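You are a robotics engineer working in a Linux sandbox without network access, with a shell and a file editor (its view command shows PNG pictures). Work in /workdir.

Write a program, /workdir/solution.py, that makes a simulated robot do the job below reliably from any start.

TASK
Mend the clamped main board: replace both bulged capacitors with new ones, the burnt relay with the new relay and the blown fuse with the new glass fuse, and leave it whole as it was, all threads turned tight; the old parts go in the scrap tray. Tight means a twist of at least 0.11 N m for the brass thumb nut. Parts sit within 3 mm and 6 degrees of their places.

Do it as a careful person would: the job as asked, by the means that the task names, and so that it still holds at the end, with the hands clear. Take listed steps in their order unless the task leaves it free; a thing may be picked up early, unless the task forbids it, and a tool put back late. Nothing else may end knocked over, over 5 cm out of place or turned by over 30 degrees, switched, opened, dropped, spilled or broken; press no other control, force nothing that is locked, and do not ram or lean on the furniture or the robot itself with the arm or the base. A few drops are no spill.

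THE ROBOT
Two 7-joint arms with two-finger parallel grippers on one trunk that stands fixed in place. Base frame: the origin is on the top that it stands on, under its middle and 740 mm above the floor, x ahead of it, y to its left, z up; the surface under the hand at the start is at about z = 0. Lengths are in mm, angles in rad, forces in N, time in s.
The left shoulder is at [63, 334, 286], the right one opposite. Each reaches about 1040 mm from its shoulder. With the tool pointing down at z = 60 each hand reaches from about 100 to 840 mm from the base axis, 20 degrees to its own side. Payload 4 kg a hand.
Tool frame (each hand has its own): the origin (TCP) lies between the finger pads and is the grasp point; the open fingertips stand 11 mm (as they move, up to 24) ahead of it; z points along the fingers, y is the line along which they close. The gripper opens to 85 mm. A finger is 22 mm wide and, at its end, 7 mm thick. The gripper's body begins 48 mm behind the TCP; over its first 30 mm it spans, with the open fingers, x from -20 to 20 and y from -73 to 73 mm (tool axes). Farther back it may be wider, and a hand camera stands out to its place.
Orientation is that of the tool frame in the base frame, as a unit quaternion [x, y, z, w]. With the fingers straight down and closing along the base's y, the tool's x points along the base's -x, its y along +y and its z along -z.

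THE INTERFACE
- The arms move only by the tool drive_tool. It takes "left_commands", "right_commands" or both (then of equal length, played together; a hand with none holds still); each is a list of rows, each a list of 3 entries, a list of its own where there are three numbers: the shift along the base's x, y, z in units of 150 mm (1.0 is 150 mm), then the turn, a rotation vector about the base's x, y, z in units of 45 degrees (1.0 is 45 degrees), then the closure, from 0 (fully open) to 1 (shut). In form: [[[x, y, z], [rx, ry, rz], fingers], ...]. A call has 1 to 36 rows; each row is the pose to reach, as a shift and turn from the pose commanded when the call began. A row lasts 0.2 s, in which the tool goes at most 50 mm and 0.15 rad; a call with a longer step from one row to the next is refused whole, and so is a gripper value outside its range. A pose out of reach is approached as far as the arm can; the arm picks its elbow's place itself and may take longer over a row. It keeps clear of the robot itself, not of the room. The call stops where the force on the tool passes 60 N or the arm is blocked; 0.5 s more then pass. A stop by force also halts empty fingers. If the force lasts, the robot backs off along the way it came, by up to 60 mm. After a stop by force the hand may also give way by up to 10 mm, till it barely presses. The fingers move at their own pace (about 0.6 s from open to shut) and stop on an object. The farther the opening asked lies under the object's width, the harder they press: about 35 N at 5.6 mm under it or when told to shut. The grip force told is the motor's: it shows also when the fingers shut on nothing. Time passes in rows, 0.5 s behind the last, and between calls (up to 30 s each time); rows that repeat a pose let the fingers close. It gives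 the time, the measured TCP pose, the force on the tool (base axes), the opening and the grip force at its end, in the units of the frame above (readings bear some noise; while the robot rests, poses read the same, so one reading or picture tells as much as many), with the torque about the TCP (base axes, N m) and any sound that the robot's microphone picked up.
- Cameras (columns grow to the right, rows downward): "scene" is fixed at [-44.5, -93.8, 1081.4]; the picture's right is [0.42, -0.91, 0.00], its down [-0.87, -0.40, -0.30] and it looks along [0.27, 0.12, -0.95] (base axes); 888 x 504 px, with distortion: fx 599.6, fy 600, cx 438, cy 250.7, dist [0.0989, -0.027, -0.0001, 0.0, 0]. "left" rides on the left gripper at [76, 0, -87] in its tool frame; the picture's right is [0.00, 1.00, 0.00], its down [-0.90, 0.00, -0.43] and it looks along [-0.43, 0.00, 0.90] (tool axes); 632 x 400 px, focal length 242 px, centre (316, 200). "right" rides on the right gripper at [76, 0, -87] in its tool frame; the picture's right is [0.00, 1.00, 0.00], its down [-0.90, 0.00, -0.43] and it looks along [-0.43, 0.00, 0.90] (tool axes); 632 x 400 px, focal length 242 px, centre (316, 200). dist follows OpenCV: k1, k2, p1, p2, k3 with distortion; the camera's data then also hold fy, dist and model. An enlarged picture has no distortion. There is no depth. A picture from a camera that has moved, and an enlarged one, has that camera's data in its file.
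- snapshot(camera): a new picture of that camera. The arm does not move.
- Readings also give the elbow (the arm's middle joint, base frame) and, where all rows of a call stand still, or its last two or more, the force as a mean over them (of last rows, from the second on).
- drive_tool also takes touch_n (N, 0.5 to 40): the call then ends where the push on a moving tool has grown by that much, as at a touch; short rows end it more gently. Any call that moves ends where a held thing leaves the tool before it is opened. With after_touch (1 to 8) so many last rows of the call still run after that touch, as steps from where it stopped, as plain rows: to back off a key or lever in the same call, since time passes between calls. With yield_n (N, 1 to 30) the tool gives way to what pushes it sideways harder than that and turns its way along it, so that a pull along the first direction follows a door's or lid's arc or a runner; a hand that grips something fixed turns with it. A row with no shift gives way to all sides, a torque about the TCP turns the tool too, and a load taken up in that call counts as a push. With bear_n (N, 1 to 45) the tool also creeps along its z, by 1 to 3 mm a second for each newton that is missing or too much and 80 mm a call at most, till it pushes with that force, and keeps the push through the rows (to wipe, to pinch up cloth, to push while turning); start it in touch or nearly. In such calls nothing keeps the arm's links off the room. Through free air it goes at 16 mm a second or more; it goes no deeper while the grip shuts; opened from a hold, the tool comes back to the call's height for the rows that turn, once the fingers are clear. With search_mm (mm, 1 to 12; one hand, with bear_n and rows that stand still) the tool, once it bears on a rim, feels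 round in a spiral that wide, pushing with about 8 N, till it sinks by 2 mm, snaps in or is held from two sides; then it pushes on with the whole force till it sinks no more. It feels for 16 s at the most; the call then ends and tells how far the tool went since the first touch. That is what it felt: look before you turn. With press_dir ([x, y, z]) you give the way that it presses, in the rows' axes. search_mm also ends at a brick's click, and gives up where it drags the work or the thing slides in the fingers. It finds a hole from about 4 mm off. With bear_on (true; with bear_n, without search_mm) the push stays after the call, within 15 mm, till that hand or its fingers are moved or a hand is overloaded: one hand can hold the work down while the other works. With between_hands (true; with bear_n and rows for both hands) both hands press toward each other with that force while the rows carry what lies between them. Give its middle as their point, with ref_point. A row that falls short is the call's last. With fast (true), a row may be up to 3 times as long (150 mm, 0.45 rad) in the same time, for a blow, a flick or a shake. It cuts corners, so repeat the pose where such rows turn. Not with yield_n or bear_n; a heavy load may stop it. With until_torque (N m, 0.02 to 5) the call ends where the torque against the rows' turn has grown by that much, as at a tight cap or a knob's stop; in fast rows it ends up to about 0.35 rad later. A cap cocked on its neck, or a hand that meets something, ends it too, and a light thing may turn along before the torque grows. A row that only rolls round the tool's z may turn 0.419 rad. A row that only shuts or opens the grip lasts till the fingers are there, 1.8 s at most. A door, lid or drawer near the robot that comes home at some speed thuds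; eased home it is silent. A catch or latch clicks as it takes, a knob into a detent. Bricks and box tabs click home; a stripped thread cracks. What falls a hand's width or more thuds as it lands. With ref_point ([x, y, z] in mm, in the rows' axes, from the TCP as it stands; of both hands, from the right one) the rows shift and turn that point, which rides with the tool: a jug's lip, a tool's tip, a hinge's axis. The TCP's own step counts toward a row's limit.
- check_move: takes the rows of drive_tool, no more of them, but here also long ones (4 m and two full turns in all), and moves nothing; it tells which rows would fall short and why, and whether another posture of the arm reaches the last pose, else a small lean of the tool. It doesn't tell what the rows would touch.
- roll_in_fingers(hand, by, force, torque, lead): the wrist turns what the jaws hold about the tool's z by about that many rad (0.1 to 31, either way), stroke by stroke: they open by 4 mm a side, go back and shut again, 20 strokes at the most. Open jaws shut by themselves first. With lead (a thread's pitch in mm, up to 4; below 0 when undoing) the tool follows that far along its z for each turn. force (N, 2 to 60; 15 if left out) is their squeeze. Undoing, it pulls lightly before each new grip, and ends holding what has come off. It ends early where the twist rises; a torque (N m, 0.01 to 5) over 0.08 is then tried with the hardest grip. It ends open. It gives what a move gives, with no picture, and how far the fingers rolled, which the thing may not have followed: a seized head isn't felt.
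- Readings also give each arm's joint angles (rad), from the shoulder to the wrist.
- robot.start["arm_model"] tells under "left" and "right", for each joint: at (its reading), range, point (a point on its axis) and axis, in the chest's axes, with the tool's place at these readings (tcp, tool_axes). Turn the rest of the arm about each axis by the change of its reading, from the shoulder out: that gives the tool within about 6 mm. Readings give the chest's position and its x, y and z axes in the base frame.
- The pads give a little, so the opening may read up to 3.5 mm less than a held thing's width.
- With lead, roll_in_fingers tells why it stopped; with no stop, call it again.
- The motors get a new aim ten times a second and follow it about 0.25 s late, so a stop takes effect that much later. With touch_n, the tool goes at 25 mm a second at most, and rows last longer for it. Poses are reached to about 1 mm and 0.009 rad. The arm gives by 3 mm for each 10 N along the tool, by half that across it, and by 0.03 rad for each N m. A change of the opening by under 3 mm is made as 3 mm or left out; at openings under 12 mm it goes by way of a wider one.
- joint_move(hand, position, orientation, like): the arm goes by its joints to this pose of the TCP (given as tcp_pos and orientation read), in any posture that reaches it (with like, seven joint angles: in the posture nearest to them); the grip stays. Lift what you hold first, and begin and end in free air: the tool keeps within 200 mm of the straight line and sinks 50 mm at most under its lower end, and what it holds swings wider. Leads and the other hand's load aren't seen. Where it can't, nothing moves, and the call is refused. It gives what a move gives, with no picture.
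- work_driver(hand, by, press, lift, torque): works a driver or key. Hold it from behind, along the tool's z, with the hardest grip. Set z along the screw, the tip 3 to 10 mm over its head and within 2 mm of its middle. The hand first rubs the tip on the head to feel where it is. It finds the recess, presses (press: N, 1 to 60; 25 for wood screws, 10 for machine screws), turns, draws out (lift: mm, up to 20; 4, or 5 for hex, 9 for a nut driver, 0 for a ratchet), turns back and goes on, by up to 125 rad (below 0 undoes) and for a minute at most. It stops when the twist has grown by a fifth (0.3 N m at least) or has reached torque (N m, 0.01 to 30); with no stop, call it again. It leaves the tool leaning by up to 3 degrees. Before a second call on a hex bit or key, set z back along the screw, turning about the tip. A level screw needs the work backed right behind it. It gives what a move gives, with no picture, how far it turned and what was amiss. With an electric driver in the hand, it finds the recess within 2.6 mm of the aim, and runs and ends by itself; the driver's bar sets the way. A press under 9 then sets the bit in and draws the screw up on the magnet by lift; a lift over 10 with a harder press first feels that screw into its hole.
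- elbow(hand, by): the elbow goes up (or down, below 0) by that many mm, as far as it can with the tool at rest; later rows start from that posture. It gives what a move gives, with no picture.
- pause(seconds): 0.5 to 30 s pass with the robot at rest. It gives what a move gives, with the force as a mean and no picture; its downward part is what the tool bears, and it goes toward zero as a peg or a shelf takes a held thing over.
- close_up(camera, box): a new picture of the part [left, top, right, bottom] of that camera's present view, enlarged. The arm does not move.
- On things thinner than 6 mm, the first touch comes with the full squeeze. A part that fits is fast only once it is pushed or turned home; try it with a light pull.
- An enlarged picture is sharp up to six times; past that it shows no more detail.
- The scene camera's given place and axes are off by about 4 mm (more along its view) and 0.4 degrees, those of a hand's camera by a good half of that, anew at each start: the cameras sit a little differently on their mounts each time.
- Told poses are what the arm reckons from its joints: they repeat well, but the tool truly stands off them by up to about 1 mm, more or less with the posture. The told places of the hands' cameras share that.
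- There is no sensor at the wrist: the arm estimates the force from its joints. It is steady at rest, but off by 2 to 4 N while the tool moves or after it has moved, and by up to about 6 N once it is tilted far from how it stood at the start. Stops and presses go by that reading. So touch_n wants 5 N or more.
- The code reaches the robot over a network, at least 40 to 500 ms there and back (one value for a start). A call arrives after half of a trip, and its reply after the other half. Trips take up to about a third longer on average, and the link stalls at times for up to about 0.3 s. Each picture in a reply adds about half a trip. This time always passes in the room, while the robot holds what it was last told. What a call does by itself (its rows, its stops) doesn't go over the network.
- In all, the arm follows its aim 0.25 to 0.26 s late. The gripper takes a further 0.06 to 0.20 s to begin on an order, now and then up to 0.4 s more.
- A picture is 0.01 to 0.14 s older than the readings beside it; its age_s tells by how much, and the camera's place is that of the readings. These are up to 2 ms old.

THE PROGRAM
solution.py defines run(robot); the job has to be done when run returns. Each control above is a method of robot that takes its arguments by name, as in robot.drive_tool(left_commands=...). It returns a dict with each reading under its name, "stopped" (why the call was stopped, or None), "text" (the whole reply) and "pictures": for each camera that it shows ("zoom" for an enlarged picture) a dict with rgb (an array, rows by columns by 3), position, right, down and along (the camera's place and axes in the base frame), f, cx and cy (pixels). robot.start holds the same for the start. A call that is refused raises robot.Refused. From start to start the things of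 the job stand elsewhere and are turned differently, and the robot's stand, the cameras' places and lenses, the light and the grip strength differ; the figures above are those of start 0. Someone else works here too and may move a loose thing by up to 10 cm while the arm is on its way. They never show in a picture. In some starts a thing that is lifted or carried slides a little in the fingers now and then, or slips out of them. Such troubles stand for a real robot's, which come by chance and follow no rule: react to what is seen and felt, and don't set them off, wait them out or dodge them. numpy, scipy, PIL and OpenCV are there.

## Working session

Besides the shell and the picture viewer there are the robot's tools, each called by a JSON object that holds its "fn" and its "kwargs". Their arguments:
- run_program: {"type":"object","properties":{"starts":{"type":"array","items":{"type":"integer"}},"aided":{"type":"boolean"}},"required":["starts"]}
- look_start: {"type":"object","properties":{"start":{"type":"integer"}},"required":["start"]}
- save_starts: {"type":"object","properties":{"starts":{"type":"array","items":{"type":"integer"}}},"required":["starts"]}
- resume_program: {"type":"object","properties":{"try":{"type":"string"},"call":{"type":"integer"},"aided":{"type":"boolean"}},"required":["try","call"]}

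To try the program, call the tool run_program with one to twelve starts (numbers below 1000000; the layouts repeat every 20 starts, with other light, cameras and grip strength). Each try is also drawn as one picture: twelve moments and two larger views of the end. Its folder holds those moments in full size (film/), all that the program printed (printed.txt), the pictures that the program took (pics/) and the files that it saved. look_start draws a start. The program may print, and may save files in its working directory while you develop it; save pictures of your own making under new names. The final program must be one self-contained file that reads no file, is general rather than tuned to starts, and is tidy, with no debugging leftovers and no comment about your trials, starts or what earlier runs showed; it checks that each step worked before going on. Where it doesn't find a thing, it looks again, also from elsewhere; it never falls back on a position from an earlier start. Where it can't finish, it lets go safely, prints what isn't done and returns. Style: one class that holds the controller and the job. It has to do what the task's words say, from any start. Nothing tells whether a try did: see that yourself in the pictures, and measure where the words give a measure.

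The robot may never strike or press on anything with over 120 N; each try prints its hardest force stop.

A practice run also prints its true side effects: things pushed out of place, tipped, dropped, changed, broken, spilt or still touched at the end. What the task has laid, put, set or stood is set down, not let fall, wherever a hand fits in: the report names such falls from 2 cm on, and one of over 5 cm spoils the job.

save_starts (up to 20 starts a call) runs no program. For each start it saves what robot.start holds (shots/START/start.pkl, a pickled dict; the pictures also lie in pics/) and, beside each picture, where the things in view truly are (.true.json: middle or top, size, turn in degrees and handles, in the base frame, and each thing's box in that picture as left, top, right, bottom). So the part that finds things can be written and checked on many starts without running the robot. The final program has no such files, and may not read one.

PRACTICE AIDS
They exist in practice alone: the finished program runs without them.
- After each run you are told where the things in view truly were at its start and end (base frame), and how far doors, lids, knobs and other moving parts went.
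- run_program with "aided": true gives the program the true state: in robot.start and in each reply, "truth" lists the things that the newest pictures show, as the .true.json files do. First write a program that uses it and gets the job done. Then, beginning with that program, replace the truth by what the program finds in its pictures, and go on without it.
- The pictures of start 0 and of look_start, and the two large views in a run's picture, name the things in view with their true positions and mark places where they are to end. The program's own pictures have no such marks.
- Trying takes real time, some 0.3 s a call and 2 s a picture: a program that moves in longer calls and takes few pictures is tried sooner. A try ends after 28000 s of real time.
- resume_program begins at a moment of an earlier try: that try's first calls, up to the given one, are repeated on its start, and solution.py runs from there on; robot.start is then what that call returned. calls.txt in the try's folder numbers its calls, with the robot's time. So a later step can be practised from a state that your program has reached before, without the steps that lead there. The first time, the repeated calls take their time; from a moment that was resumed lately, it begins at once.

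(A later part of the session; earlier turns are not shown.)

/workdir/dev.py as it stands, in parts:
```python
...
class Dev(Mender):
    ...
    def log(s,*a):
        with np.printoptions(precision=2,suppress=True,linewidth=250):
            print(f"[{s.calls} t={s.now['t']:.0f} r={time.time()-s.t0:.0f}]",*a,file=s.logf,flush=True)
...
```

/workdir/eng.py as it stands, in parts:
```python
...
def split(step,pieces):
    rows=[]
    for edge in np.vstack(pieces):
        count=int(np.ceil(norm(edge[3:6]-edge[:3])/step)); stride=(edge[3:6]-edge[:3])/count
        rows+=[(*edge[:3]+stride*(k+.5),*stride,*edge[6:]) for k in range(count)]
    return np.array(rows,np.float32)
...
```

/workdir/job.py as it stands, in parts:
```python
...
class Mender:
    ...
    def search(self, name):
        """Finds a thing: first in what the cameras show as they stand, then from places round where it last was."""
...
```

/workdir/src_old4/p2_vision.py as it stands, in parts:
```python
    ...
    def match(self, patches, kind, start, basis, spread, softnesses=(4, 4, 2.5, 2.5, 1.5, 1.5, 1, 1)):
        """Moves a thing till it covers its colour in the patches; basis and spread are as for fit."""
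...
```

{"fn": "run_program", "kwargs": {"starts": [440,441,442,443,444,445,446,447,449,451,455,457]}}

```text
start 440: the program ran to its end; ended at 1629 s after 636 calls; force stops 0; side effects: mb old fuse was dropped, not set down; picture: runs/020_start440/film.png
truly, at the start (base frame, mm): shield cover middle [240.0, 30.0, 60.0], turned -90.0 degrees; filter capacitor middle [309.0, -311.0, 11.0], turned 36.0 degrees; filter capacitor middle [134.0, -269.0, 11.0], turned 42.0 degrees; relay middle [196.0, -131.0, 7.0], turned 106.0 degrees; glass fuse middle [194.0, -230.0, 31.0], turned -90.0 degrees; brass thumb nut middle [240.0, 119.0, 90.0], turned -90.0 degrees; brass thumb nut middle [240.0, -59.0, 90.0], turned -90.0 degrees; blown fuse middle [191.0, 30.0, 46.0], turned -90.0 degrees; scrap top [370.0, 280.0, 4.0], turned -90.0 degrees; main board leaflet middle [516.0, -33.0, 133.0], turned -98.0 degrees; scrap tray middle [370.0, 280.0, 14.0], turned -90.0 degrees; six-pole ring middle [285.0, 470.0, 21.0], turned -90.0 degrees; lock ring middle [430.0, 465.0, 6.0], turned -90.0 degrees; four-pole ring middle [205.0, 470.0, 21.0], turned -90.0 degrees
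truly, at the end (base frame, mm): shield cover middle [241.0, 30.0, 59.0], turned -90.0 degrees; relay middle [240.0, -24.0, 45.0], turned -90.0 degrees; glass fuse middle [191.0, 30.0, 46.0], turned 90.0 degrees; brass thumb nut middle [240.0, 119.0, 90.0], turned -86.0 degrees; brass thumb nut middle [240.0, -59.0, 90.0], turned 10.0 degrees; bulged capacitor middle [341.0, 251.0, 15.0], turned -178.0 degrees; bulged capacitor middle [401.0, 270.0, 15.0], turned 79.0 degrees; burnt relay middle [361.0, 300.0, 11.0], turned 75.0 degrees; blown fuse middle [436.0, 318.0, 7.0], turned 100.0 degrees; scrap top [370.0, 280.0, 4.0], turned -90.0 degrees; button board middle [361.0, 580.0, 28.0], turned -90.0 degrees; six-pole ring middle [285.0, 470.0, 21.0], turned -90.0 degrees; magnet sleeve middle [430.0, 540.0, 15.0], turned -90.0 degrees; purity ring middle [285.0, 540.0, 21.0], turned -90.0 degrees; lock ring middle [430.0, 465.0, 6.0], turned -90.0 degrees; television leaflet middle [579.0, 630.0, 133.0], turned -90.0 degrees
take_nut_off right nut 1 the right nut slipped out of the right hand.
fit first new ca 1 the hands find no place to pass the first new capac
fit new relay 1 the new relay slipped out of the left hand.
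scrap blown fuse 1 the blown fuse slipped out of the left hand.
put_nut_on left nut 1 the right hand has no free way.
put_nut_on right nut 1 the right hand has no free way.
The board is mended.
calls 628 t 1629.1 real 2250

start 441: the program ran to its end; ended at 8432 s after 3077 calls; force stops 0; side effects: mb fuse on the floor; picture: runs/020_start441/film.png
truly, at the start (base frame, mm): shield cover middle [290.0, 130.0, 60.0], turned -90.0 degrees; filter capacitor middle [469.0, -77.0, 11.0], turned 155.0 degrees; filter capacitor middle [158.0, -30.0, 11.0], turned 28.0 degrees; relay middle [377.0, -66.0, 7.0], turned -126.0 degrees; glass fuse middle [244.0, -130.0, 31.0], turned -90.0 degrees; brass thumb nut middle [290.0, 219.0, 90.0], turned -90.0 degrees; brass thumb nut middle [290.0, 41.0, 90.0], turned -90.0 degrees; blown fuse middle [241.0, 130.0, 46.0], turned -90.0 degrees; scrap top [420.0, 380.0, 4.0], turned -90.0 degrees; main board leaflet middle [620.0, 28.0, 133.0], turned -88.0 degrees; scrap tray middle [420.0, 380.0, 14.0], turned -90.0 degrees; six-pole ring middle [335.0, 570.0, 21.0], turned -90.0 degrees; lock ring middle [480.0, 565.0, 6.0], turned -90.0 degrees; four-pole ring middle [255.0, 570.0, 21.0], turned -90.0 degrees; purity ring middle [335.0, 640.0, 21.0], turned -90.0 degrees; magnet sleeve middle [480.0, 640.0, 15.0], turned -90.0 degrees
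truly, at the end (base frame, mm): shield cover middle [290.0, 129.0, 60.0], turned -90.0 degrees; relay middle [290.0, 76.0, 45.0], turned -90.0 degrees; brass thumb nut middle [290.0, 41.0, 90.0], turned -95.0 degrees; bulged capacitor middle [396.0, 410.0, 15.0], turned -2.0 degrees; bulged capacitor middle [401.0, 353.0, 15.0], turned -2.0 degrees; burnt relay middle [466.0, 401.0, 11.0], turned -77.0 degrees; blown fuse middle [460.0, 352.0, 7.0], turned -90.0 degrees; scrap top [420.0, 380.0, 4.0], turned -90.0 degrees; six-pole ring middle [335.0, 570.0, 21.0], turned -90.0 degrees; scrap tray middle [420.0, 380.0, 14.0], turned -90.0 degrees; four-pole ring middle [255.0, 570.0, 21.0], turned -90.0 degrees; purity ring middle [335.0, 640.0, 21.0], turned -90.0 degrees; lock ring middle [480.0, 565.0, 6.0], turned -90.0 degrees; button board middle [411.0, 680.0, 28.0], turned -90.0 degrees; six-pole ring middle [255.0, 640.0, 21.0], turned -90.0 degrees; magnet sleeve middle [480.0, 640.0, 15.0], turned -90.0 degrees
take_nut_off right nut 1 the right nut slipped out of the right hand.
fit first new ca 1 the first new capacitor is no longer where it was.
fit new relay 2 the new relay is no longer where it was.|the new relay slipped out of the left hand.
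fit new fuse 8 the new fuse slipped out of the left hand.|no hand can get at the new fuse.|the new fuse is no longer where it was.|the new fuse is now
FAILED fit new fuse
put_nut_on left nut 8 the left nut slipped out of the right hand.|the left nut will not stand upright.
FAILED put_nut_on left nut
The board is mended.
calls 3071 t 8432.1 real 10856

start 442: the program ran to its end; ended at 2768 s after 1117 calls; force stops 0; side effects: none; picture: runs/020_start442/film.png
truly, at the start (base frame, mm): shield cover middle [190.0, 80.0, 60.0], turned -90.0 degrees; filter capacitor middle [318.0, -220.0, 11.0], turned -88.0 degrees; filter capacitor middle [88.0, -160.0, 11.0], turned 125.0 degrees; relay middle [100.0, -61.0, 7.0], turned -79.0 degrees; glass fuse middle [144.0, -180.0, 31.0], turned -90.0 degrees; brass thumb nut middle [190.0, 169.0, 90.0], turned -90.0 degrees; brass thumb nut middle [190.0, -9.0, 90.0], turned -90.0 degrees; blown fuse middle [141.0, 80.0, 46.0], turned -90.0 degrees; scrap top [320.0, 330.0, 4.0], turned -90.0 degrees; main board leaflet middle [497.0, 15.0, 133.0], turned -82.0 degrees; lock ring middle [380.0, 515.0, 6.0], turned -90.0 degrees; magnet sleeve middle [380.0, 590.0, 15.0], turned -90.0 degrees; button board middle [311.0, 630.0, 28.0], turned -90.0 degrees; television leaflet middle [528.0, 680.0, 133.0], turned -90.0 degrees; six-pole ring middle [235.0, 520.0, 21.0], turned -90.0 degrees; purity ring middle [235.0, 590.0, 21.0], turned -90.0 degrees
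truly, at the end (base frame, mm): shield cover middle [190.0, 81.0, 59.0], turned -90.0 degrees; relay middle [368.0, 299.0, 11.0], turned 139.0 degrees; glass fuse middle [141.0, 80.0, 46.0], turned 90.0 degrees; brass thumb nut middle [190.0, 169.0, 90.0], turned -45.0 degrees; brass thumb nut middle [190.0, -9.0, 90.0], turned 133.0 degrees; bulged capacitor middle [303.0, 310.0, 15.0], turned 0.0 degrees; bulged capacitor middle [339.0, 362.0, 15.0], turned 2.0 degrees; burnt relay middle [334.0, 307.0, 11.0], turned -37.0 degrees; blown fuse middle [278.0, 358.0, 7.0], turned 0.0 degrees; scrap top [320.0, 330.0, 4.0], turned -90.0 degrees; lock ring middle [380.0, 515.0, 6.0], turned -90.0 degrees; magnet sleeve middle [380.0, 590.0, 15.0], turned -90.0 degrees; television leaflet middle [528.0, 680.0, 133.0], turned -90.0 degrees; button board middle [311.0, 630.0, 28.0], turned -90.0 degrees; six-pole ring middle [235.0, 520.0, 21.0], turned -90.0 degrees; purity ring middle [235.0, 590.0, 21.0], turned -90.0 degrees
scrap second bulge 3 the second bulged capacitor slipped out of the left|the second bulged capacitor is nowhere to be seen.
fit new relay 8 the right arm was held up: stopped (right hand): th|the new relay slipped out of the left hand.|the new relay is nowhere to be seen.
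FAILED fit new relay
scrap blown fuse 1 the blown fuse slipped out of the left hand.
put_nut_on left nut 1 the right hand has no free way.
put_nut_on right nut 1 the right nut slipped out of the right hand.
The board is mended.
calls 1117 t 2767.9 real 3424

start 443: the program ran to its end; ended at 3459 s after 1436 calls; force stops 0; side effects: none; picture: runs/020_start443/film.png
truly, at the start (base frame, mm): shield cover middle [240.0, 80.0, 60.0], turned -90.0 degrees; filter capacitor middle [126.0, -8.0, 11.0], turned -33.0 degrees; filter capacitor middle [108.0, -70.0, 11.0], turned -129.0 degrees; relay middle [292.0, -261.0, 7.0], turned -105.0 degrees; glass fuse middle [194.0, -180.0, 31.0], turned -90.0 degrees; brass thumb nut middle [240.0, 169.0, 90.0], turned -90.0 degrees; brass thumb nut middle [240.0, -9.0, 90.0], turned -90.0 degrees; blown fuse middle [191.0, 80.0, 46.0], turned -90.0 degrees; scrap top [370.0, 330.0, 4.0], turned -90.0 degrees; main board leaflet middle [537.0, -10.0, 133.0], turned -91.0 degrees; scrap tray middle [370.0, 330.0, 14.0], turned -90.0 degrees; six-pole ring middle [285.0, 520.0, 21.0], turned -90.0 degrees; lock ring middle [430.0, 515.0, 6.0], turned -90.0 degrees; four-pole ring middle [205.0, 520.0, 21.0], turned -90.0 degrees
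truly, at the end (base frame, mm): shield cover middle [241.0, 80.0, 60.0], turned -90.0 degrees; filter capacitor middle [240.0, 134.0, 52.0], turned -90.0 degrees; glass fuse middle [191.0, 80.0, 46.0], turned 90.0 degrees; brass thumb nut middle [649.0, 452.0, 9.0], turned 142.0 degrees; brass thumb nut middle [240.0, -9.0, 90.0], turned -84.0 degrees; bulged capacitor middle [347.0, 300.0, 15.0], turned -179.0 degrees; bulged capacitor middle [399.0, 323.0, 15.0], turned 97.0 degrees; burnt relay middle [363.0, 346.0, 11.0], turned 81.0 degrees; blown fuse middle [411.0, 354.0, 7.0], turned -89.0 degrees; scrap top [370.0, 330.0, 4.0], turned -90.0 degrees; lock ring middle [430.0, 515.0, 6.0], turned -90.0 degrees; magnet sleeve middle [430.0, 590.0, 15.0], turned -90.0 degrees; scrap tray middle [370.0, 330.0, 14.0], turned -90.0 degrees; television leaflet middle [579.0, 680.0, 133.0], turned -90.0 degrees
take_nut_off left nut 8 the left nut slipped out of the right hand.|the right hand closed to 21.2 mm on the left nut.|the left nut is nowhere to be se
FAILED take_nut_off left nut
scrap burnt relay 1 the burnt relay slipped out of the left hand.
fit new relay 1 the new relay slipped out of the right hand.
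put_nut_on left nut 8 the left nut is nowhere to be seen.|the left nut is no longer where it was.
FAILED put_nut_on left nut
The board is mended.
calls 1427 t 3459.1 real 3976

start 444: the program ran to its end; ended at 2012 s after 794 calls; force stops 0; side effects: mb old fuse was dropped, not set down; picture: runs/020_start444/film.png
truly, at the start (base frame, mm): shield cover middle [240.0, 30.0, 60.0], turned -90.0 degrees; filter capacitor middle [153.0, -261.0, 11.0], turned -93.0 degrees; filter capacitor middle [206.0, -302.0, 11.0], turned -117.0 degrees; relay middle [446.0, -269.0, 7.0], turned -130.0 degrees; glass fuse middle [194.0, -230.0, 31.0], turned -90.0 degrees; brass thumb nut middle [240.0, 119.0, 90.0], turned -90.0 degrees; brass thumb nut middle [240.0, -59.0, 90.0], turned -90.0 degrees; blown fuse middle [191.0, 30.0, 46.0], turned -90.0 degrees; scrap top [370.0, 280.0, 4.0], turned -90.0 degrees; scrap tray middle [370.0, 280.0, 14.0], turned -90.0 degrees; main board leaflet middle [526.0, -18.0, 133.0], turned -95.0 degrees; lock ring middle [430.0, 465.0, 6.0], turned -90.0 degrees; magnet sleeve middle [430.0, 540.0, 15.0], turned -90.0 degrees; button board middle [361.0, 580.0, 28.0], turned -90.0 degrees; television leaflet middle [579.0, 630.0, 133.0], turned -90.0 degrees
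truly, at the end (base frame, mm): shield cover middle [239.0, 30.0, 59.0], turned -90.0 degrees; filter capacitor middle [240.0, 84.0, 52.0], turned -90.0 degrees; filter capacitor middle [240.0, 48.0, 52.0], turned -90.0 degrees; filter capacitor middle [240.0, 12.0, 52.0], turned -90.0 degrees; relay middle [240.0, -24.0, 45.0], turned -90.0 degrees; glass fuse middle [188.0, 31.0, 52.0], turned 90.0 degrees; brass thumb nut middle [240.0, 119.0, 90.0], turned -91.0 degrees; brass thumb nut middle [240.0, -59.0, 90.0], turned -58.0 degrees; bulged capacitor middle [352.0, 263.0, 15.0], turned -1.0 degrees; bulged capacitor middle [390.0, 304.0, 15.0], turned 78.0 degrees; burnt relay middle [411.0, 253.0, 20.0], turned 0.0 degrees; blown fuse middle [191.0, 30.0, 46.0], turned -90.0 degrees; scrap top [370.0, 280.0, 4.0], turned -90.0 degrees; button board middle [361.0, 580.0, 28.0], turned -90.0 degrees; six-pole ring middle [285.0, 470.0, 21.0], turned -90.0 degrees; purity ring middle [285.0, 540.0, 21.0], turned -90.0 degrees
fit second new c 1 the second new capacitor slipped out of the right h
fit new relay 2 the new relay slipped out of the left hand.|the left hand was held up: None.
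scrap blown fuse 2 the blown fuse slipped out of the left hand.|no hand can get at the blown fuse.
The board is mended.
calls 793 t 2012.0 real 2590

start 445: the program ran to its end; ended at 2218 s after 822 calls; force stops 0; side effects: mb old fuse was dropped, not set down; picture: runs/020_start445/film.png
truly, at the start (base frame, mm): shield cover middle [290.0, 30.0, 60.0], turned -90.0 degrees; filter capacitor middle [363.0, -184.0, 11.0], turned -17.0 degrees; filter capacitor middle [470.0, -280.0, 11.0], turned -177.0 degrees; relay middle [157.0, 39.0, 7.0], turned 165.0 degrees; glass fuse middle [244.0, -230.0, 31.0], turned -90.0 degrees; brass thumb nut middle [290.0, 119.0, 90.0], turned -90.0 degrees; brass thumb nut middle [290.0, -59.0, 90.0], turned -90.0 degrees; blown fuse middle [241.0, 30.0, 46.0], turned -90.0 degrees; scrap top [420.0, 280.0, 4.0], turned -90.0 degrees; main board leaflet middle [571.0, -23.0, 133.0], turned -89.0 degrees; scrap tray middle [420.0, 280.0, 14.0], turned -90.0 degrees; six-pole ring middle [335.0, 470.0, 21.0], turned -90.0 degrees; lock ring middle [480.0, 465.0, 6.0], turned -90.0 degrees; four-pole ring middle [255.0, 470.0, 21.0], turned -90.0 degrees; magnet sleeve middle [480.0, 540.0, 15.0], turned -90.0 degrees; purity ring middle [335.0, 540.0, 21.0], turned -90.0 degrees
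truly, at the end (base frame, mm): shield cover middle [290.0, 30.0, 59.0], turned -90.0 degrees; glass fuse middle [241.0, 30.0, 46.0], turned 90.0 degrees; brass thumb nut middle [290.0, 119.0, 90.0], turned -101.0 degrees; brass thumb nut middle [290.0, -59.0, 90.0], turned 147.0 degrees; bulged capacitor middle [382.0, 254.0, 15.0], turned 1.0 degrees; bulged capacitor middle [452.0, 284.0, 15.0], turned -4.0 degrees; burnt relay middle [400.0, 306.0, 20.0], turned -45.0 degrees; blown fuse middle [451.0, 249.0, 7.0], turned -44.0 degrees; scrap top [420.0, 280.0, 4.0], turned -90.0 degrees; six-pole ring middle [335.0, 470.0, 21.0], turned -90.0 degrees; purity ring middle [335.0, 540.0, 21.0], turned -90.0 degrees; button board middle [411.0, 580.0, 28.0], turned -90.0 degrees; four-pole ring middle [255.0, 470.0, 21.0], turned -90.0 degrees; four-pole ring middle [335.0, 610.0, 21.0], turned -90.0 degrees; six-pole ring middle [255.0, 540.0, 21.0], turned -90.0 degrees; magnet sleeve middle [480.0, 540.0, 15.0], turned -90.0 degrees
take_nut_off left nut 1 the left nut slipped out of the right hand.
fit new relay 1 the new relay slipped out of the left hand.
scrap blown fuse 2 the blown fuse slipped out of the left hand.|the blown fuse is no longer where it was.
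put_nut_on right nut 1 the right nut slipped out of the right hand.
The board is mended.
calls 819 t 2218.4 real 2733

start 446: the program ran to its end; ended at 4144 s after 1430 calls; force stops 0; side effects: mb old fuse was dropped, not set down; picture: runs/020_start446/film.png
truly, at the start (base frame, mm): shield cover middle [290.0, 80.0, 60.0], turned -90.0 degrees; filter capacitor middle [486.0, -91.0, 11.0], turned -89.0 degrees; filter capacitor middle [292.0, -101.0, 11.0], turned 111.0 degrees; relay middle [345.0, -103.0, 7.0], turned -6.0 degrees; glass fuse middle [244.0, -180.0, 31.0], turned -90.0 degrees; brass thumb nut middle [290.0, 169.0, 90.0], turned -90.0 degrees; brass thumb nut middle [290.0, -9.0, 90.0], turned -90.0 degrees; blown fuse middle [241.0, 80.0, 46.0], turned -90.0 degrees; scrap top [420.0, 330.0, 4.0], turned -90.0 degrees; lock ring middle [480.0, 515.0, 6.0], turned -90.0 degrees; magnet sleeve middle [480.0, 590.0, 15.0], turned -90.0 degrees; button board middle [411.0, 630.0, 28.0], turned -90.0 degrees; television leaflet middle [629.0, 680.0, 133.0], turned -90.0 degrees; six-pole ring middle [335.0, 520.0, 21.0], turned -90.0 degrees; scrap tray middle [420.0, 330.0, 14.0], turned -90.0 degrees; purity ring middle [335.0, 590.0, 21.0], turned -90.0 degrees
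truly, at the end (base frame, mm): shield cover middle [291.0, 80.0, 59.0], turned -90.0 degrees; relay middle [290.0, 26.0, 45.0], turned -90.0 degrees; glass fuse middle [241.0, 80.0, 46.0], turned 90.0 degrees; brass thumb nut middle [290.0, 169.0, 90.0], turned 167.0 degrees; brass thumb nut middle [290.0, -9.0, 90.0], turned -127.0 degrees; bulged capacitor middle [379.0, 333.0, 15.0], turned -135.0 degrees; bulged capacitor middle [440.0, 338.0, 15.0], turned -139.0 degrees; burnt relay middle [421.0, 291.0, 11.0], turned 17.0 degrees; blown fuse middle [359.0, 372.0, 7.0], turned 63.0 degrees; scrap top [420.0, 331.0, 4.0], turned -90.0 degrees; six-pole ring middle [335.0, 520.0, 21.0], turned -90.0 degrees; purity ring middle [335.0, 590.0, 21.0], turned -90.0 degrees; four-pole ring middle [255.0, 520.0, 21.0], turned -90.0 degrees; button board middle [411.0, 630.0, 28.0], turned -90.0 degrees; lock ring middle [480.0, 515.0, 6.0], turned -90.0 degrees; six-pole ring middle [255.0, 590.0, 21.0], turned -90.0 degrees
scrap second bulge 1 the second bulged capacitor slipped out of the left
scrap blown fuse 6 the blown fuse slipped out of the left hand.|the blown fuse is no longer where it was.|the left hand closed to 0.0 mm on the blown 
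put_cover_on put_cover_on 1 the cover slipped out of the right hand.
The board is mended.
calls 1427 t 4144.3 real 4853

start 447: the program ran to its end; ended at 7476 s after 2602 calls; force stops 0; side effects: mb old fuse was dropped, not set down; picture: runs/020_start447/film.png
truly, at the start (base frame, mm): shield cover middle [290.0, 180.0, 60.0], turned -90.0 degrees; filter capacitor middle [164.0, -2.0, 11.0], turned 85.0 degrees; filter capacitor middle [196.0, -154.0, 11.0], turned -27.0 degrees; relay middle [202.0, 115.0, 7.0], turned 118.0 degrees; glass fuse middle [244.0, -80.0, 31.0], turned -90.0 degrees; brass thumb nut middle [290.0, 269.0, 90.0], turned -90.0 degrees; brass thumb nut middle [290.0, 91.0, 90.0], turned -90.0 degrees; blown fuse middle [241.0, 180.0, 46.0], turned -90.0 degrees; scrap top [420.0, 430.0, 4.0], turned -90.0 degrees; main board leaflet middle [584.0, 40.0, 133.0], turned -84.0 degrees; scrap tray middle [420.0, 430.0, 14.0], turned -90.0 degrees; six-pole ring middle [335.0, 620.0, 21.0], turned -90.0 degrees; lock ring middle [480.0, 615.0, 6.0], turned -90.0 degrees; four-pole ring middle [255.0, 620.0, 21.0], turned -90.0 degrees; purity ring middle [335.0, 690.0, 21.0], turned -90.0 degrees; magnet sleeve middle [480.0, 690.0, 15.0], turned -90.0 degrees
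truly, at the end (base frame, mm): shield cover middle [291.0, 181.0, 59.0], turned -90.0 degrees; filter capacitor middle [290.0, 163.0, 53.0], turned -90.0 degrees; filter capacitor middle [290.0, 198.0, 52.0], turned -90.0 degrees; filter capacitor middle [290.0, 234.0, 52.0], turned -90.0 degrees; relay middle [290.0, 126.0, 45.0], turned -90.0 degrees; glass fuse middle [241.0, 180.0, 46.0], turned 90.0 degrees; brass thumb nut middle [290.0, 269.0, 90.0], turned -89.0 degrees; brass thumb nut middle [290.0, 91.0, 90.0], turned 129.0 degrees; bulged capacitor middle [396.0, 427.0, 15.0], turned -134.0 degrees; bulged capacitor middle [427.0, 409.0, 15.0], turned -178.0 degrees; burnt relay middle [286.0, 143.0, 51.0], turned -101.0 degrees; blown fuse middle [467.0, 439.0, 7.0], turned 17.0 degrees; scrap top [420.0, 430.0, 4.0], turned -90.0 degrees; scrap tray middle [420.0, 430.0, 14.0], turned -90.0 degrees; six-pole ring middle [335.0, 620.0, 21.0], turned -90.0 degrees; four-pole ring middle [255.0, 620.0, 21.0], turned -90.0 degrees
scrap burnt relay 8 the burnt relay slipped out of the left hand.|the burnt relay is no longer where it was.|the left hand closed to 0.0 mm on the bur
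FAILED scrap burnt relay
fit new relay 1 the left hand was held up: None.
scrap blown fuse 8 the blown fuse slipped out of the left hand.|no hand can get at the blown fuse.|the blown fuse is nowhere to be seen.|the blown fus
FAILED scrap blown fuse
The board is mended.
calls 2601 t 7475.8 real 9671

start 449: the program ran to its end; ended at 3122 s after 1045 calls; force stops 0; side effects: none; picture: runs/020_start449/film.png
truly, at the start (base frame, mm): shield cover middle [190.0, 30.0, 60.0], turned -90.0 degrees; filter capacitor middle [124.0, -136.0, 11.0], turned -28.0 degrees; filter capacitor middle [386.0, -262.0, 11.0], turned 127.0 degrees; relay middle [83.0, 21.0, 7.0], turned -80.0 degrees; glass fuse middle [144.0, -230.0, 31.0], turned -90.0 degrees; brass thumb nut middle [190.0, 119.0, 90.0], turned -90.0 degrees; brass thumb nut middle [190.0, -59.0, 90.0], turned -90.0 degrees; blown fuse middle [141.0, 30.0, 46.0], turned -90.0 degrees; scrap top [320.0, 280.0, 4.0], turned -90.0 degrees; television leaflet middle [529.0, 630.0, 133.0], turned -90.0 degrees; main board leaflet middle [519.0, -30.0, 133.0], turned -90.0 degrees; magnet sleeve middle [380.0, 540.0, 15.0], turned -90.0 degrees; lock ring middle [380.0, 465.0, 6.0], turned -90.0 degrees; yoke clamp middle [380.0, 611.0, 5.0], turned -90.0 degrees; steel thumb nut middle [370.0, 695.0, 8.0], turned -90.0 degrees; four-pole ring middle [235.0, 610.0, 21.0], turned -90.0 degrees
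truly, at the end (base frame, mm): shield cover middle [190.0, 30.0, 59.0], turned -90.0 degrees; glass fuse middle [57.0, 37.0, 3.0], turned 132.0 degrees; brass thumb nut middle [190.0, 119.0, 90.0], turned -87.0 degrees; brass thumb nut middle [190.0, -59.0, 90.0], turned -96.0 degrees; bulged capacitor middle [301.0, 274.0, 15.0], turned 43.0 degrees; bulged capacitor middle [352.0, 302.0, 15.0], turned -130.0 degrees; burnt relay middle [362.0, 254.0, 20.0], turned -46.0 degrees; blown fuse middle [139.0, 68.0, 38.0], turned -76.0 degrees; scrap top [320.0, 280.0, 4.0], turned -90.0 degrees; television leaflet middle [529.0, 630.0, 133.0], turned -90.0 degrees; button board middle [311.0, 580.0, 28.0], turned -90.0 degrees; magnet sleeve middle [380.0, 540.0, 15.0], turned -90.0 degrees; lock ring middle [380.0, 465.0, 6.0], turned -90.0 degrees; six-pole ring middle [235.0, 470.0, 21.0], turned -90.0 degrees; purity ring middle [235.0, 540.0, 21.0], turned -90.0 degrees; yoke clamp middle [380.0, 611.0, 5.0], turned -90.0 degrees
fit first new ca 1 the first new capacitor slipped out of the left han
fit second new c 1 the second new capacitor slipped out of the right h
scrap blown fuse 8 the blown fuse slipped out of the left hand.|the blown fuse is no longer where it was.|no hand can get at the blown fuse.
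FAILED scrap blown fuse
fit new fuse 8 the new fuse slipped out of the left hand.|no hand can get at the new fuse.
FAILED fit new fuse
put_nut_on right nut 1 the right nut is no longer where it was.
The board is mended.
calls 1045 t 3121.4 real 3702

start 451: the program ran to its end; ended at 5231 s after 1736 calls; force stops 0; side effects: none; picture: runs/020_start451/film.png
truly, at the start (base frame, mm): shield cover middle [240.0, 80.0, 60.0], turned -90.0 degrees; filter capacitor middle [136.0, -248.0, 11.0], turned -88.0 degrees; filter capacitor middle [190.0, -233.0, 11.0], turned 123.0 degrees; relay middle [103.0, 14.0, 7.0], turned 128.0 degrees; glass fuse middle [194.0, -180.0, 31.0], turned -90.0 degrees; brass thumb nut middle [240.0, 169.0, 90.0], turned -90.0 degrees; brass thumb nut middle [240.0, -9.0, 90.0], turned -90.0 degrees; blown fuse middle [191.0, 80.0, 46.0], turned -90.0 degrees; scrap top [370.0, 330.0, 4.0], turned -90.0 degrees; lock ring middle [430.0, 515.0, 6.0], turned -90.0 degrees; scrap tray middle [370.0, 330.0, 14.0], turned -90.0 degrees; main board leaflet middle [498.0, -1.0, 133.0], turned -88.0 degrees; magnet sleeve middle [430.0, 590.0, 15.0], turned -90.0 degrees; six-pole ring middle [285.0, 520.0, 21.0], turned -90.0 degrees; button board middle [361.0, 630.0, 28.0], turned -90.0 degrees; television leaflet middle [579.0, 680.0, 133.0], turned -90.0 degrees
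truly, at the end (base frame, mm): shield cover middle [240.0, 80.0, 59.0], turned -90.0 degrees; relay middle [240.0, 25.0, 45.0], turned -90.0 degrees; glass fuse middle [232.0, -110.0, 3.0], turned 35.0 degrees; brass thumb nut middle [240.0, 169.0, 90.0], turned -86.0 degrees; brass thumb nut middle [240.0, -9.0, 90.0], turned -13.0 degrees; bulged capacitor middle [346.0, 300.0, 15.0], turned -177.0 degrees; bulged capacitor middle [399.0, 336.0, 15.0], turned -77.0 degrees; burnt relay middle [355.0, 352.0, 11.0], turned 33.0 degrees; blown fuse middle [414.0, 307.0, 7.0], turned 90.0 degrees; scrap top [370.0, 330.0, 4.0], turned -90.0 degrees; six-pole ring middle [285.0, 520.0, 21.0], turned -90.0 degrees; lock ring middle [430.0, 515.0, 6.0], turned -90.0 degrees; scrap tray middle [370.0, 330.0, 14.0], turned -90.0 degrees; television leaflet middle [579.0, 680.0, 133.0], turned -90.0 degrees; purity ring middle [205.0, 660.0, 21.0], turned -90.0 degrees
take_cover_off take_cover_o 6 the cover slipped out of the right hand.|the cover is nowhere to be seen.
fit second new c 1 the second new capacitor slipped out of the right h
fit new fuse 8 the new fuse slipped out of the left hand.|the new fuse is nowhere to be seen.|the right arm has no free way up.|no hand can get at the
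FAILED fit new fuse
The board is mended.
calls 1729 t 5230.6 real 6794

start 455: the program ran to its end; ended at 4208 s after 1432 calls; force stops 0; side effects: none; picture: runs/020_start455/film.png
truly, at the start (base frame, mm): shield cover middle [190.0, 130.0, 60.0], turned -90.0 degrees; filter capacitor middle [55.0, 119.0, 11.0], turned -136.0 degrees; filter capacitor middle [315.0, -203.0, 11.0], turned 150.0 degrees; relay middle [156.0, -194.0, 7.0], turned -22.0 degrees; glass fuse middle [144.0, -130.0, 31.0], turned -90.0 degrees; brass thumb nut middle [190.0, 219.0, 90.0], turned -90.0 degrees; brass thumb nut middle [190.0, 41.0, 90.0], turned -90.0 degrees; blown fuse middle [141.0, 130.0, 46.0], turned -90.0 degrees; scrap top [320.0, 380.0, 4.0], turned -90.0 degrees; television leaflet middle [528.0, 730.0, 133.0], turned -90.0 degrees; lock ring middle [380.0, 565.0, 6.0], turned -90.0 degrees; main board leaflet middle [482.0, 49.0, 133.0], turned -81.0 degrees; magnet sleeve middle [380.0, 640.0, 15.0], turned -90.0 degrees; button board middle [311.0, 680.0, 28.0], turned -90.0 degrees; yoke clamp middle [380.0, 711.0, 5.0], turned -90.0 degrees; scrap tray middle [320.0, 380.0, 14.0], turned -90.0 degrees
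truly, at the end (base frame, mm): shield cover middle [190.0, 130.0, 60.0], turned -90.0 degrees; relay middle [274.0, 63.0, 49.0], turned -28.0 degrees; glass fuse middle [123.0, -5.0, 3.0], turned -1.0 degrees; brass thumb nut middle [190.0, 219.0, 90.0], turned -70.0 degrees; brass thumb nut middle [190.0, 41.0, 90.0], turned 31.0 degrees; bulged capacitor middle [364.0, 402.0, 15.0], turned -118.0 degrees; bulged capacitor middle [319.0, 358.0, 15.0], turned -179.0 degrees; blown fuse middle [278.0, 353.0, 7.0], turned 44.0 degrees; scrap top [320.0, 379.0, 4.0], turned -90.0 degrees; lock ring middle [380.0, 565.0, 6.0], turned -90.0 degrees; scrap tray middle [320.0, 379.0, 14.0], turned -90.0 degrees; six-pole ring middle [235.0, 570.0, 21.0], turned -90.0 degrees; magnet sleeve middle [380.0, 640.0, 15.0], turned -90.0 degrees; button board middle [311.0, 680.0, 28.0], turned -90.0 degrees; television leaflet middle [528.0, 730.0, 133.0], turned -90.0 degrees; purity ring middle [235.0, 640.0, 21.0], turned -90.0 degrees
scrap first bulged 1 the first bulged capacitor slipped out of the right
scrap burnt relay 8 the burnt relay slipped out of the left hand.|no hand can get at the burnt relay.|the burnt relay is no longer where it was.|the l
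FAILED scrap burnt relay
fit new relay 8 the new relay slipped out of the right hand.|the new relay is nowhere to be seen.
FAILED fit new relay
fit new fuse 8 the new fuse slipped out of the left hand.|the new fuse is no longer where it was.|no hand can get at the new fuse.
FAILED fit new fuse
put_nut_on left nut 2 the right hand has no free way.
The board is mended.
calls 1431 t 4208.1 real 5011

start 457: the program ran to its end; ended at 2710 s after 1208 calls; force stops 0; side effects: none; picture: runs/020_start457/film.png
truly, at the start (base frame, mm): shield cover middle [290.0, 80.0, 60.0], turned -90.0 degrees; filter capacitor middle [156.0, 39.0, 11.0], turned 135.0 degrees; filter capacitor middle [478.0, -73.0, 11.0], turned 29.0 degrees; relay middle [295.0, -223.0, 7.0], turned 172.0 degrees; glass fuse middle [244.0, -180.0, 31.0], turned -90.0 degrees; brass thumb nut middle [290.0, 169.0, 90.0], turned -90.0 degrees; brass thumb nut middle [290.0, -9.0, 90.0], turned -90.0 degrees; blown fuse middle [241.0, 80.0, 46.0], turned -90.0 degrees; scrap top [420.0, 330.0, 4.0], turned -90.0 degrees; main board leaflet middle [619.0, 35.0, 133.0], turned -90.0 degrees; scrap tray middle [420.0, 330.0, 14.0], turned -90.0 degrees; six-pole ring middle [335.0, 520.0, 21.0], turned -90.0 degrees; lock ring middle [480.0, 515.0, 6.0], turned -90.0 degrees; four-pole ring middle [255.0, 520.0, 21.0], turned -90.0 degrees; purity ring middle [335.0, 590.0, 21.0], turned -90.0 degrees; magnet sleeve middle [480.0, 590.0, 15.0], turned -90.0 degrees
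truly, at the end (base frame, mm): shield cover middle [264.0, -103.0, 56.0], turned -94.0 degrees; filter capacitor middle [290.0, 62.0, 52.0], turned -90.0 degrees; filter capacitor middle [290.0, 98.0, 52.0], turned -90.0 degrees; filter capacitor middle [290.0, 134.0, 52.0], turned -90.0 degrees; relay middle [290.0, 26.0, 45.0], turned -90.0 degrees; brass thumb nut middle [290.0, 169.0, 90.0], turned -63.0 degrees; brass thumb nut middle [292.0, -140.0, 9.0], turned 154.0 degrees; bulged capacitor middle [413.0, 299.0, 15.0], turned -179.0 degrees; bulged capacitor middle [458.0, 330.0, 15.0], turned -134.0 degrees; burnt relay middle [405.0, 355.0, 11.0], turned 95.0 degrees; blown fuse middle [379.0, 302.0, 7.0], turned 0.0 degrees; scrap top [420.0, 330.0, 4.0], turned -90.0 degrees; six-pole ring middle [335.0, 520.0, 21.0], turned -90.0 degrees; purity ring middle [335.0, 590.0, 21.0], turned -90.0 degrees; four-pole ring middle [255.0, 520.0, 21.0], turned -90.0 degrees; button board middle [411.0, 630.0, 28.0], turned -90.0 degrees
take_cover_off take_cover_o 8 the cover slipped out of the right hand.|the cover is nowhere to be seen.
FAILED take_cover_off
scrap first bulged 1 the first bulged capacitor slipped out of the left 
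fit new relay 5 the new relay is no longer where it was.|the right hand could not get round the new relay.|the new relay slipped out of the right hand
fit new fuse 8 the left hand could not get round the new fuse.
FAILED fit new fuse
put_cover_on put_cover_on 8 the cover is nowhere to be seen.
FAILED put_cover_on
put_nut_on right nut 8 the right nut is not tight on the cover.
FAILED put_nut_on right nut
The board is mended.
calls 1208 t 2710.1 real 3363
```

```bash
cd /workdir; cat > dr.py <<'E'
import sys,re,glob
for f in sorted(glob.glob('runs/*'+sys.argv[1]+'*/log.txt')):
    cur=None
    def flush():
        if cur: print(f[14:17],cur['c'],cur['n'][:22],cur['p'],'|',' '.join(cur['ev'])[:int(sys.argv[2]) if len(sys.argv)>2 else 150],'=>',cur.get('end'),'dt',cur.get('t1',0)-cur['t'])
    for l in open(f):
        m=re.match(r'\[(\d+) t=(\d+)',l)
        if not m: continue
        if a:=re.search(r'DROP (.*) \[(.*)\]',l): flush(); cur=dict(c=m[1],t=int(m[2]),n=a[1].replace('capacitor','cap'),p=[round(float(x)) for x in a[2].split()],ev=[])
        elif cur:
            if a:=re.search(r'FOUND (.*) \[(.*?)\] z \[(.*?)\]',l): cur['ev'].append('F(%s z%.1f s%s)'%(','.join('%.0f'%float(x) for x in a[2].split()),float(a[3].split()[2]),sh))
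            elif a:=re.search(r' best .* (\S+)$',l): sh=a[1]
            elif a:=re.search(r"TROUBLE \w+\('(.*?)'",l):
                k=next((v for k,v in {'slipped':'','nowhere':'nowhere','no longer':'gone','no hand can':'nograsp','closed to':'closed','get round':'touch','held up':'heldup','free way':'noway'}.items() if k in a[1]),a[1][:25]); cur['ev']+= [k]*bool(k)
            elif 'FAILED' in l or 'STEP' in l: cur['end']='FAIL' if 'FAILED' in l else 'ok'; cur['t1']=int(m[2]); flush(); cur=None
    flush()
E
python3 dr.py 020
```

```text
440 155 right nut [471, -330, 82] | F(472,-330,7 z1.0 s0.72) => ok dt 39
440 415 new relay [146, -155, 87] | F(156,-134,14 z-0.0 s0.63) => ok dt 111
440 489 blown fuse [390, 281, 151] | F(439,318,3 z-0.0 s0.33) => ok dt 67
441 173 right nut [159, 70, 97] | F(158,70,7 z1.0 s0.72) => ok dt 48
441 450 new relay [423, -242, 162] | F(390,-187,7 z0.0 s0.67) F(462,-230,7 z0.0 s0.65) => ok dt 167
441 568 new fuse [247, 121, 122] | F(257,214,29 z-0.0 s0.06) nograsp F(348,2,56 z0.2 s0.08) gone nowhere nowhere F(452,397,7 z-0.1 s0.36) gone nowhere nowhere => FAIL dt 5392
441 2351 left nut [159, 191, 147] | F(171,198,9 z-0.0 s0.53) F(192,397,7 z1.0 s0.77) F(187,402,7 z1.0 s0.77) F(187,402,7 z1.0 s0.77) F(187,402,7 z1.0 s0.77) the left nut will not sta F(1 => FAIL dt 1463
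442 289 second bulged cap [189, 62, 151] | nowhere nowhere F(187,48,59 z-0.8 s0.4) => ok dt 185
442 488 new relay [463, 335, 183] | nowhere nowhere nowhere nowhere nowhere nowhere => FAIL dt 1004
442 918 blown fuse [280, 358, 88] | F(306,309,3 z-0.0 s0.33) => ok dt 142
442 1077 right nut [189, -9, 146] | F(189,-9,96 z1.0 s0.72) => ok dt 219
443 102 left nut [240, 168, 143] | F(265,419,7 z-1.0 s0.55) F(532,318,9 z-0.0 s0.52) closed F(531,318,9 z-0.0 s0.52) F(536,324,9 z-0.0 s0.52) F(536,320,9 z-0.0 s0.53) F(595,382,9 z-0.0  => FAIL dt 942
443 738 burnt relay [239, 26, 151] | F(239,25,56 z1.0 s0.59) => ok dt 153
443 838 new relay [239, 28, 128] | F(241,13,43 z0.0 s0.51) => ok dt 103
444 292 second new cap [221, -299, 88] | F(211,-298,11 z0.0 s0.63) F(139,-151,12 z-0.0 s0.53) => ok dt 145
444 426 new relay [240, -25, 127] | F(237,-38,50 z-0.0 s0.51) heldup F(164,-150,14 z-0.0 s0.59) => ok dt 214
444 545 blown fuse [191, 21, 151] | F(193,-74,3 z-0.0 s0.31) nograsp F(419,245,3 z0.0 s0.3) => ok dt 385
445 127 left nut [250, 239, 82] | F(251,239,7 z1.0 s0.76) => ok dt 63
445 463 new relay [291, -21, 129] | F(292,-24,56 z1.0 s0.71) => ok dt 63
445 514 blown fuse [435, 265, 151] | F(391,313,38 z-0.2 s0.1) gone F(400,314,3 z0.0 s0.29) => ok dt 522
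445 777 right nut [161, 151, 147] | F(161,149,7 z1.0 s0.76) => ok dt 244
446 269 second bulged cap [441, 321, 97] | F(439,338,15 z-0.0 s0.55) => ok dt 36
446 443 blown fuse [421, 311, 150] | F(270,216,12 z0.0 s0.03) gone F(-81,448,10 z0.0 s0.28) gone F(-80,464,8 z0.0 s0.27) gone F(-80,464,8 z-0.0 s0.26) closed F(-80,464,8 z0.0 s0.32) close => ok dt 2633
447 343 burnt relay [289, 125, 151] | F(301,213,76 z0.0 s0.27) gone F(275,34,34 z-0.0 s0.28) closed F(223,105,34 z1.0 s0.32) gone F(73,40,13 z1.0 s0.27) gone F(225,95,27 z-0.1 s0.41) gone  => FAIL dt 1129
447 813 blown fuse [441, 428, 151] | F(235,-74,3 z0.0 s0.15) nograsp nowhere F(90,-12,3 z0.0 s0.28) gone nowhere nowhere noway F(290,111,42 z-0.0 s0.27) gone => FAIL dt 4938
449 351 second new cap [189, 12, 134] | F(189,20,61 z0.9 s0.46) => ok dt 123
449 519 blown fuse [150, 20, 152] | F(270,288,51 z-0.0 s0.31) gone F(124,24,28 z-0.0 s0.4) nograsp F(194,-62,52 z0.1 s0.16) gone F(126,-40,22 z-0.0 s0.33) nograsp F(240,-399,3 z-0.0 s0.4 => FAIL dt 581
449 733 new fuse [147, 21, 121] | F(127,3,23 z0.0 s0.17) nograsp F(57,37,3 z-0.0 s0.47) nograsp F(57,37,3 z-0.0 s0.51) nograsp F(57,36,3 z0.0 s0.51) nograsp F(127,52,23 z-0.0 s0.22) no => FAIL dt 694
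451 171 cover [242, -130, 137] | nowhere nowhere nowhere nowhere nowhere F(238,-132,53 z1.0 s0.46) F(323,-369,23 z1.0 s0.46) => ok dt 419
451 529 second new cap [281, -280, 168] | F(261,-390,11 z0.0 s0.61) => ok dt 126
451 729 new fuse [330, -38, 150] | nowhere noway noway F(333,292,18 z-0.1 s0.21) nograsp F(264,31,35 z-0.1 s0.15) nograsp F(-137,48,3 z-0.0 s0.23) gone F(196,135,3 z-0.0 s0.27) nograsp => FAIL dt 3062
455 218 first bulged cap [277, 397, 106] | F(361,403,11 z-0.0 s0.54) => ok dt 21
455 402 burnt relay [190, 76, 151] | F(415,108,16 z1.0 s0.36) nograsp F(475,481,34 z1.0 s0.29) gone F(377,418,32 z0.9 s0.28) closed F(319,411,55 z-0.8 s0.35) gone F(588,488,23 z-0.0 s0.67 => FAIL dt 301
455 543 new relay [191, 79, 165] | nowhere nowhere nowhere nowhere nowhere nowhere nowhere => FAIL dt 888
455 918 new fuse [91, -2, 200] | F(112,108,54 z-0.0 s0.43) gone F(127,9,3 z-0.0 s0.37) nograsp F(251,-160,22 z-0.1 s0.31) gone F(122,-140,3 z-0.0 s0.28) gone F(264,-159,20 z-0.0 s0.31 => FAIL dt 1289
457 174 cover [290, -130, 104] | nowhere nowhere nowhere nowhere nowhere nowhere nowhere => FAIL dt 344
457 368 first bulged cap [291, 134, 151] | F(291,146,59 z-0.9 s0.47) => ok dt 78
457 673 new relay [286, -274, 85] | F(282,-277,7 z0.0 s0.69) => ok dt 111
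```

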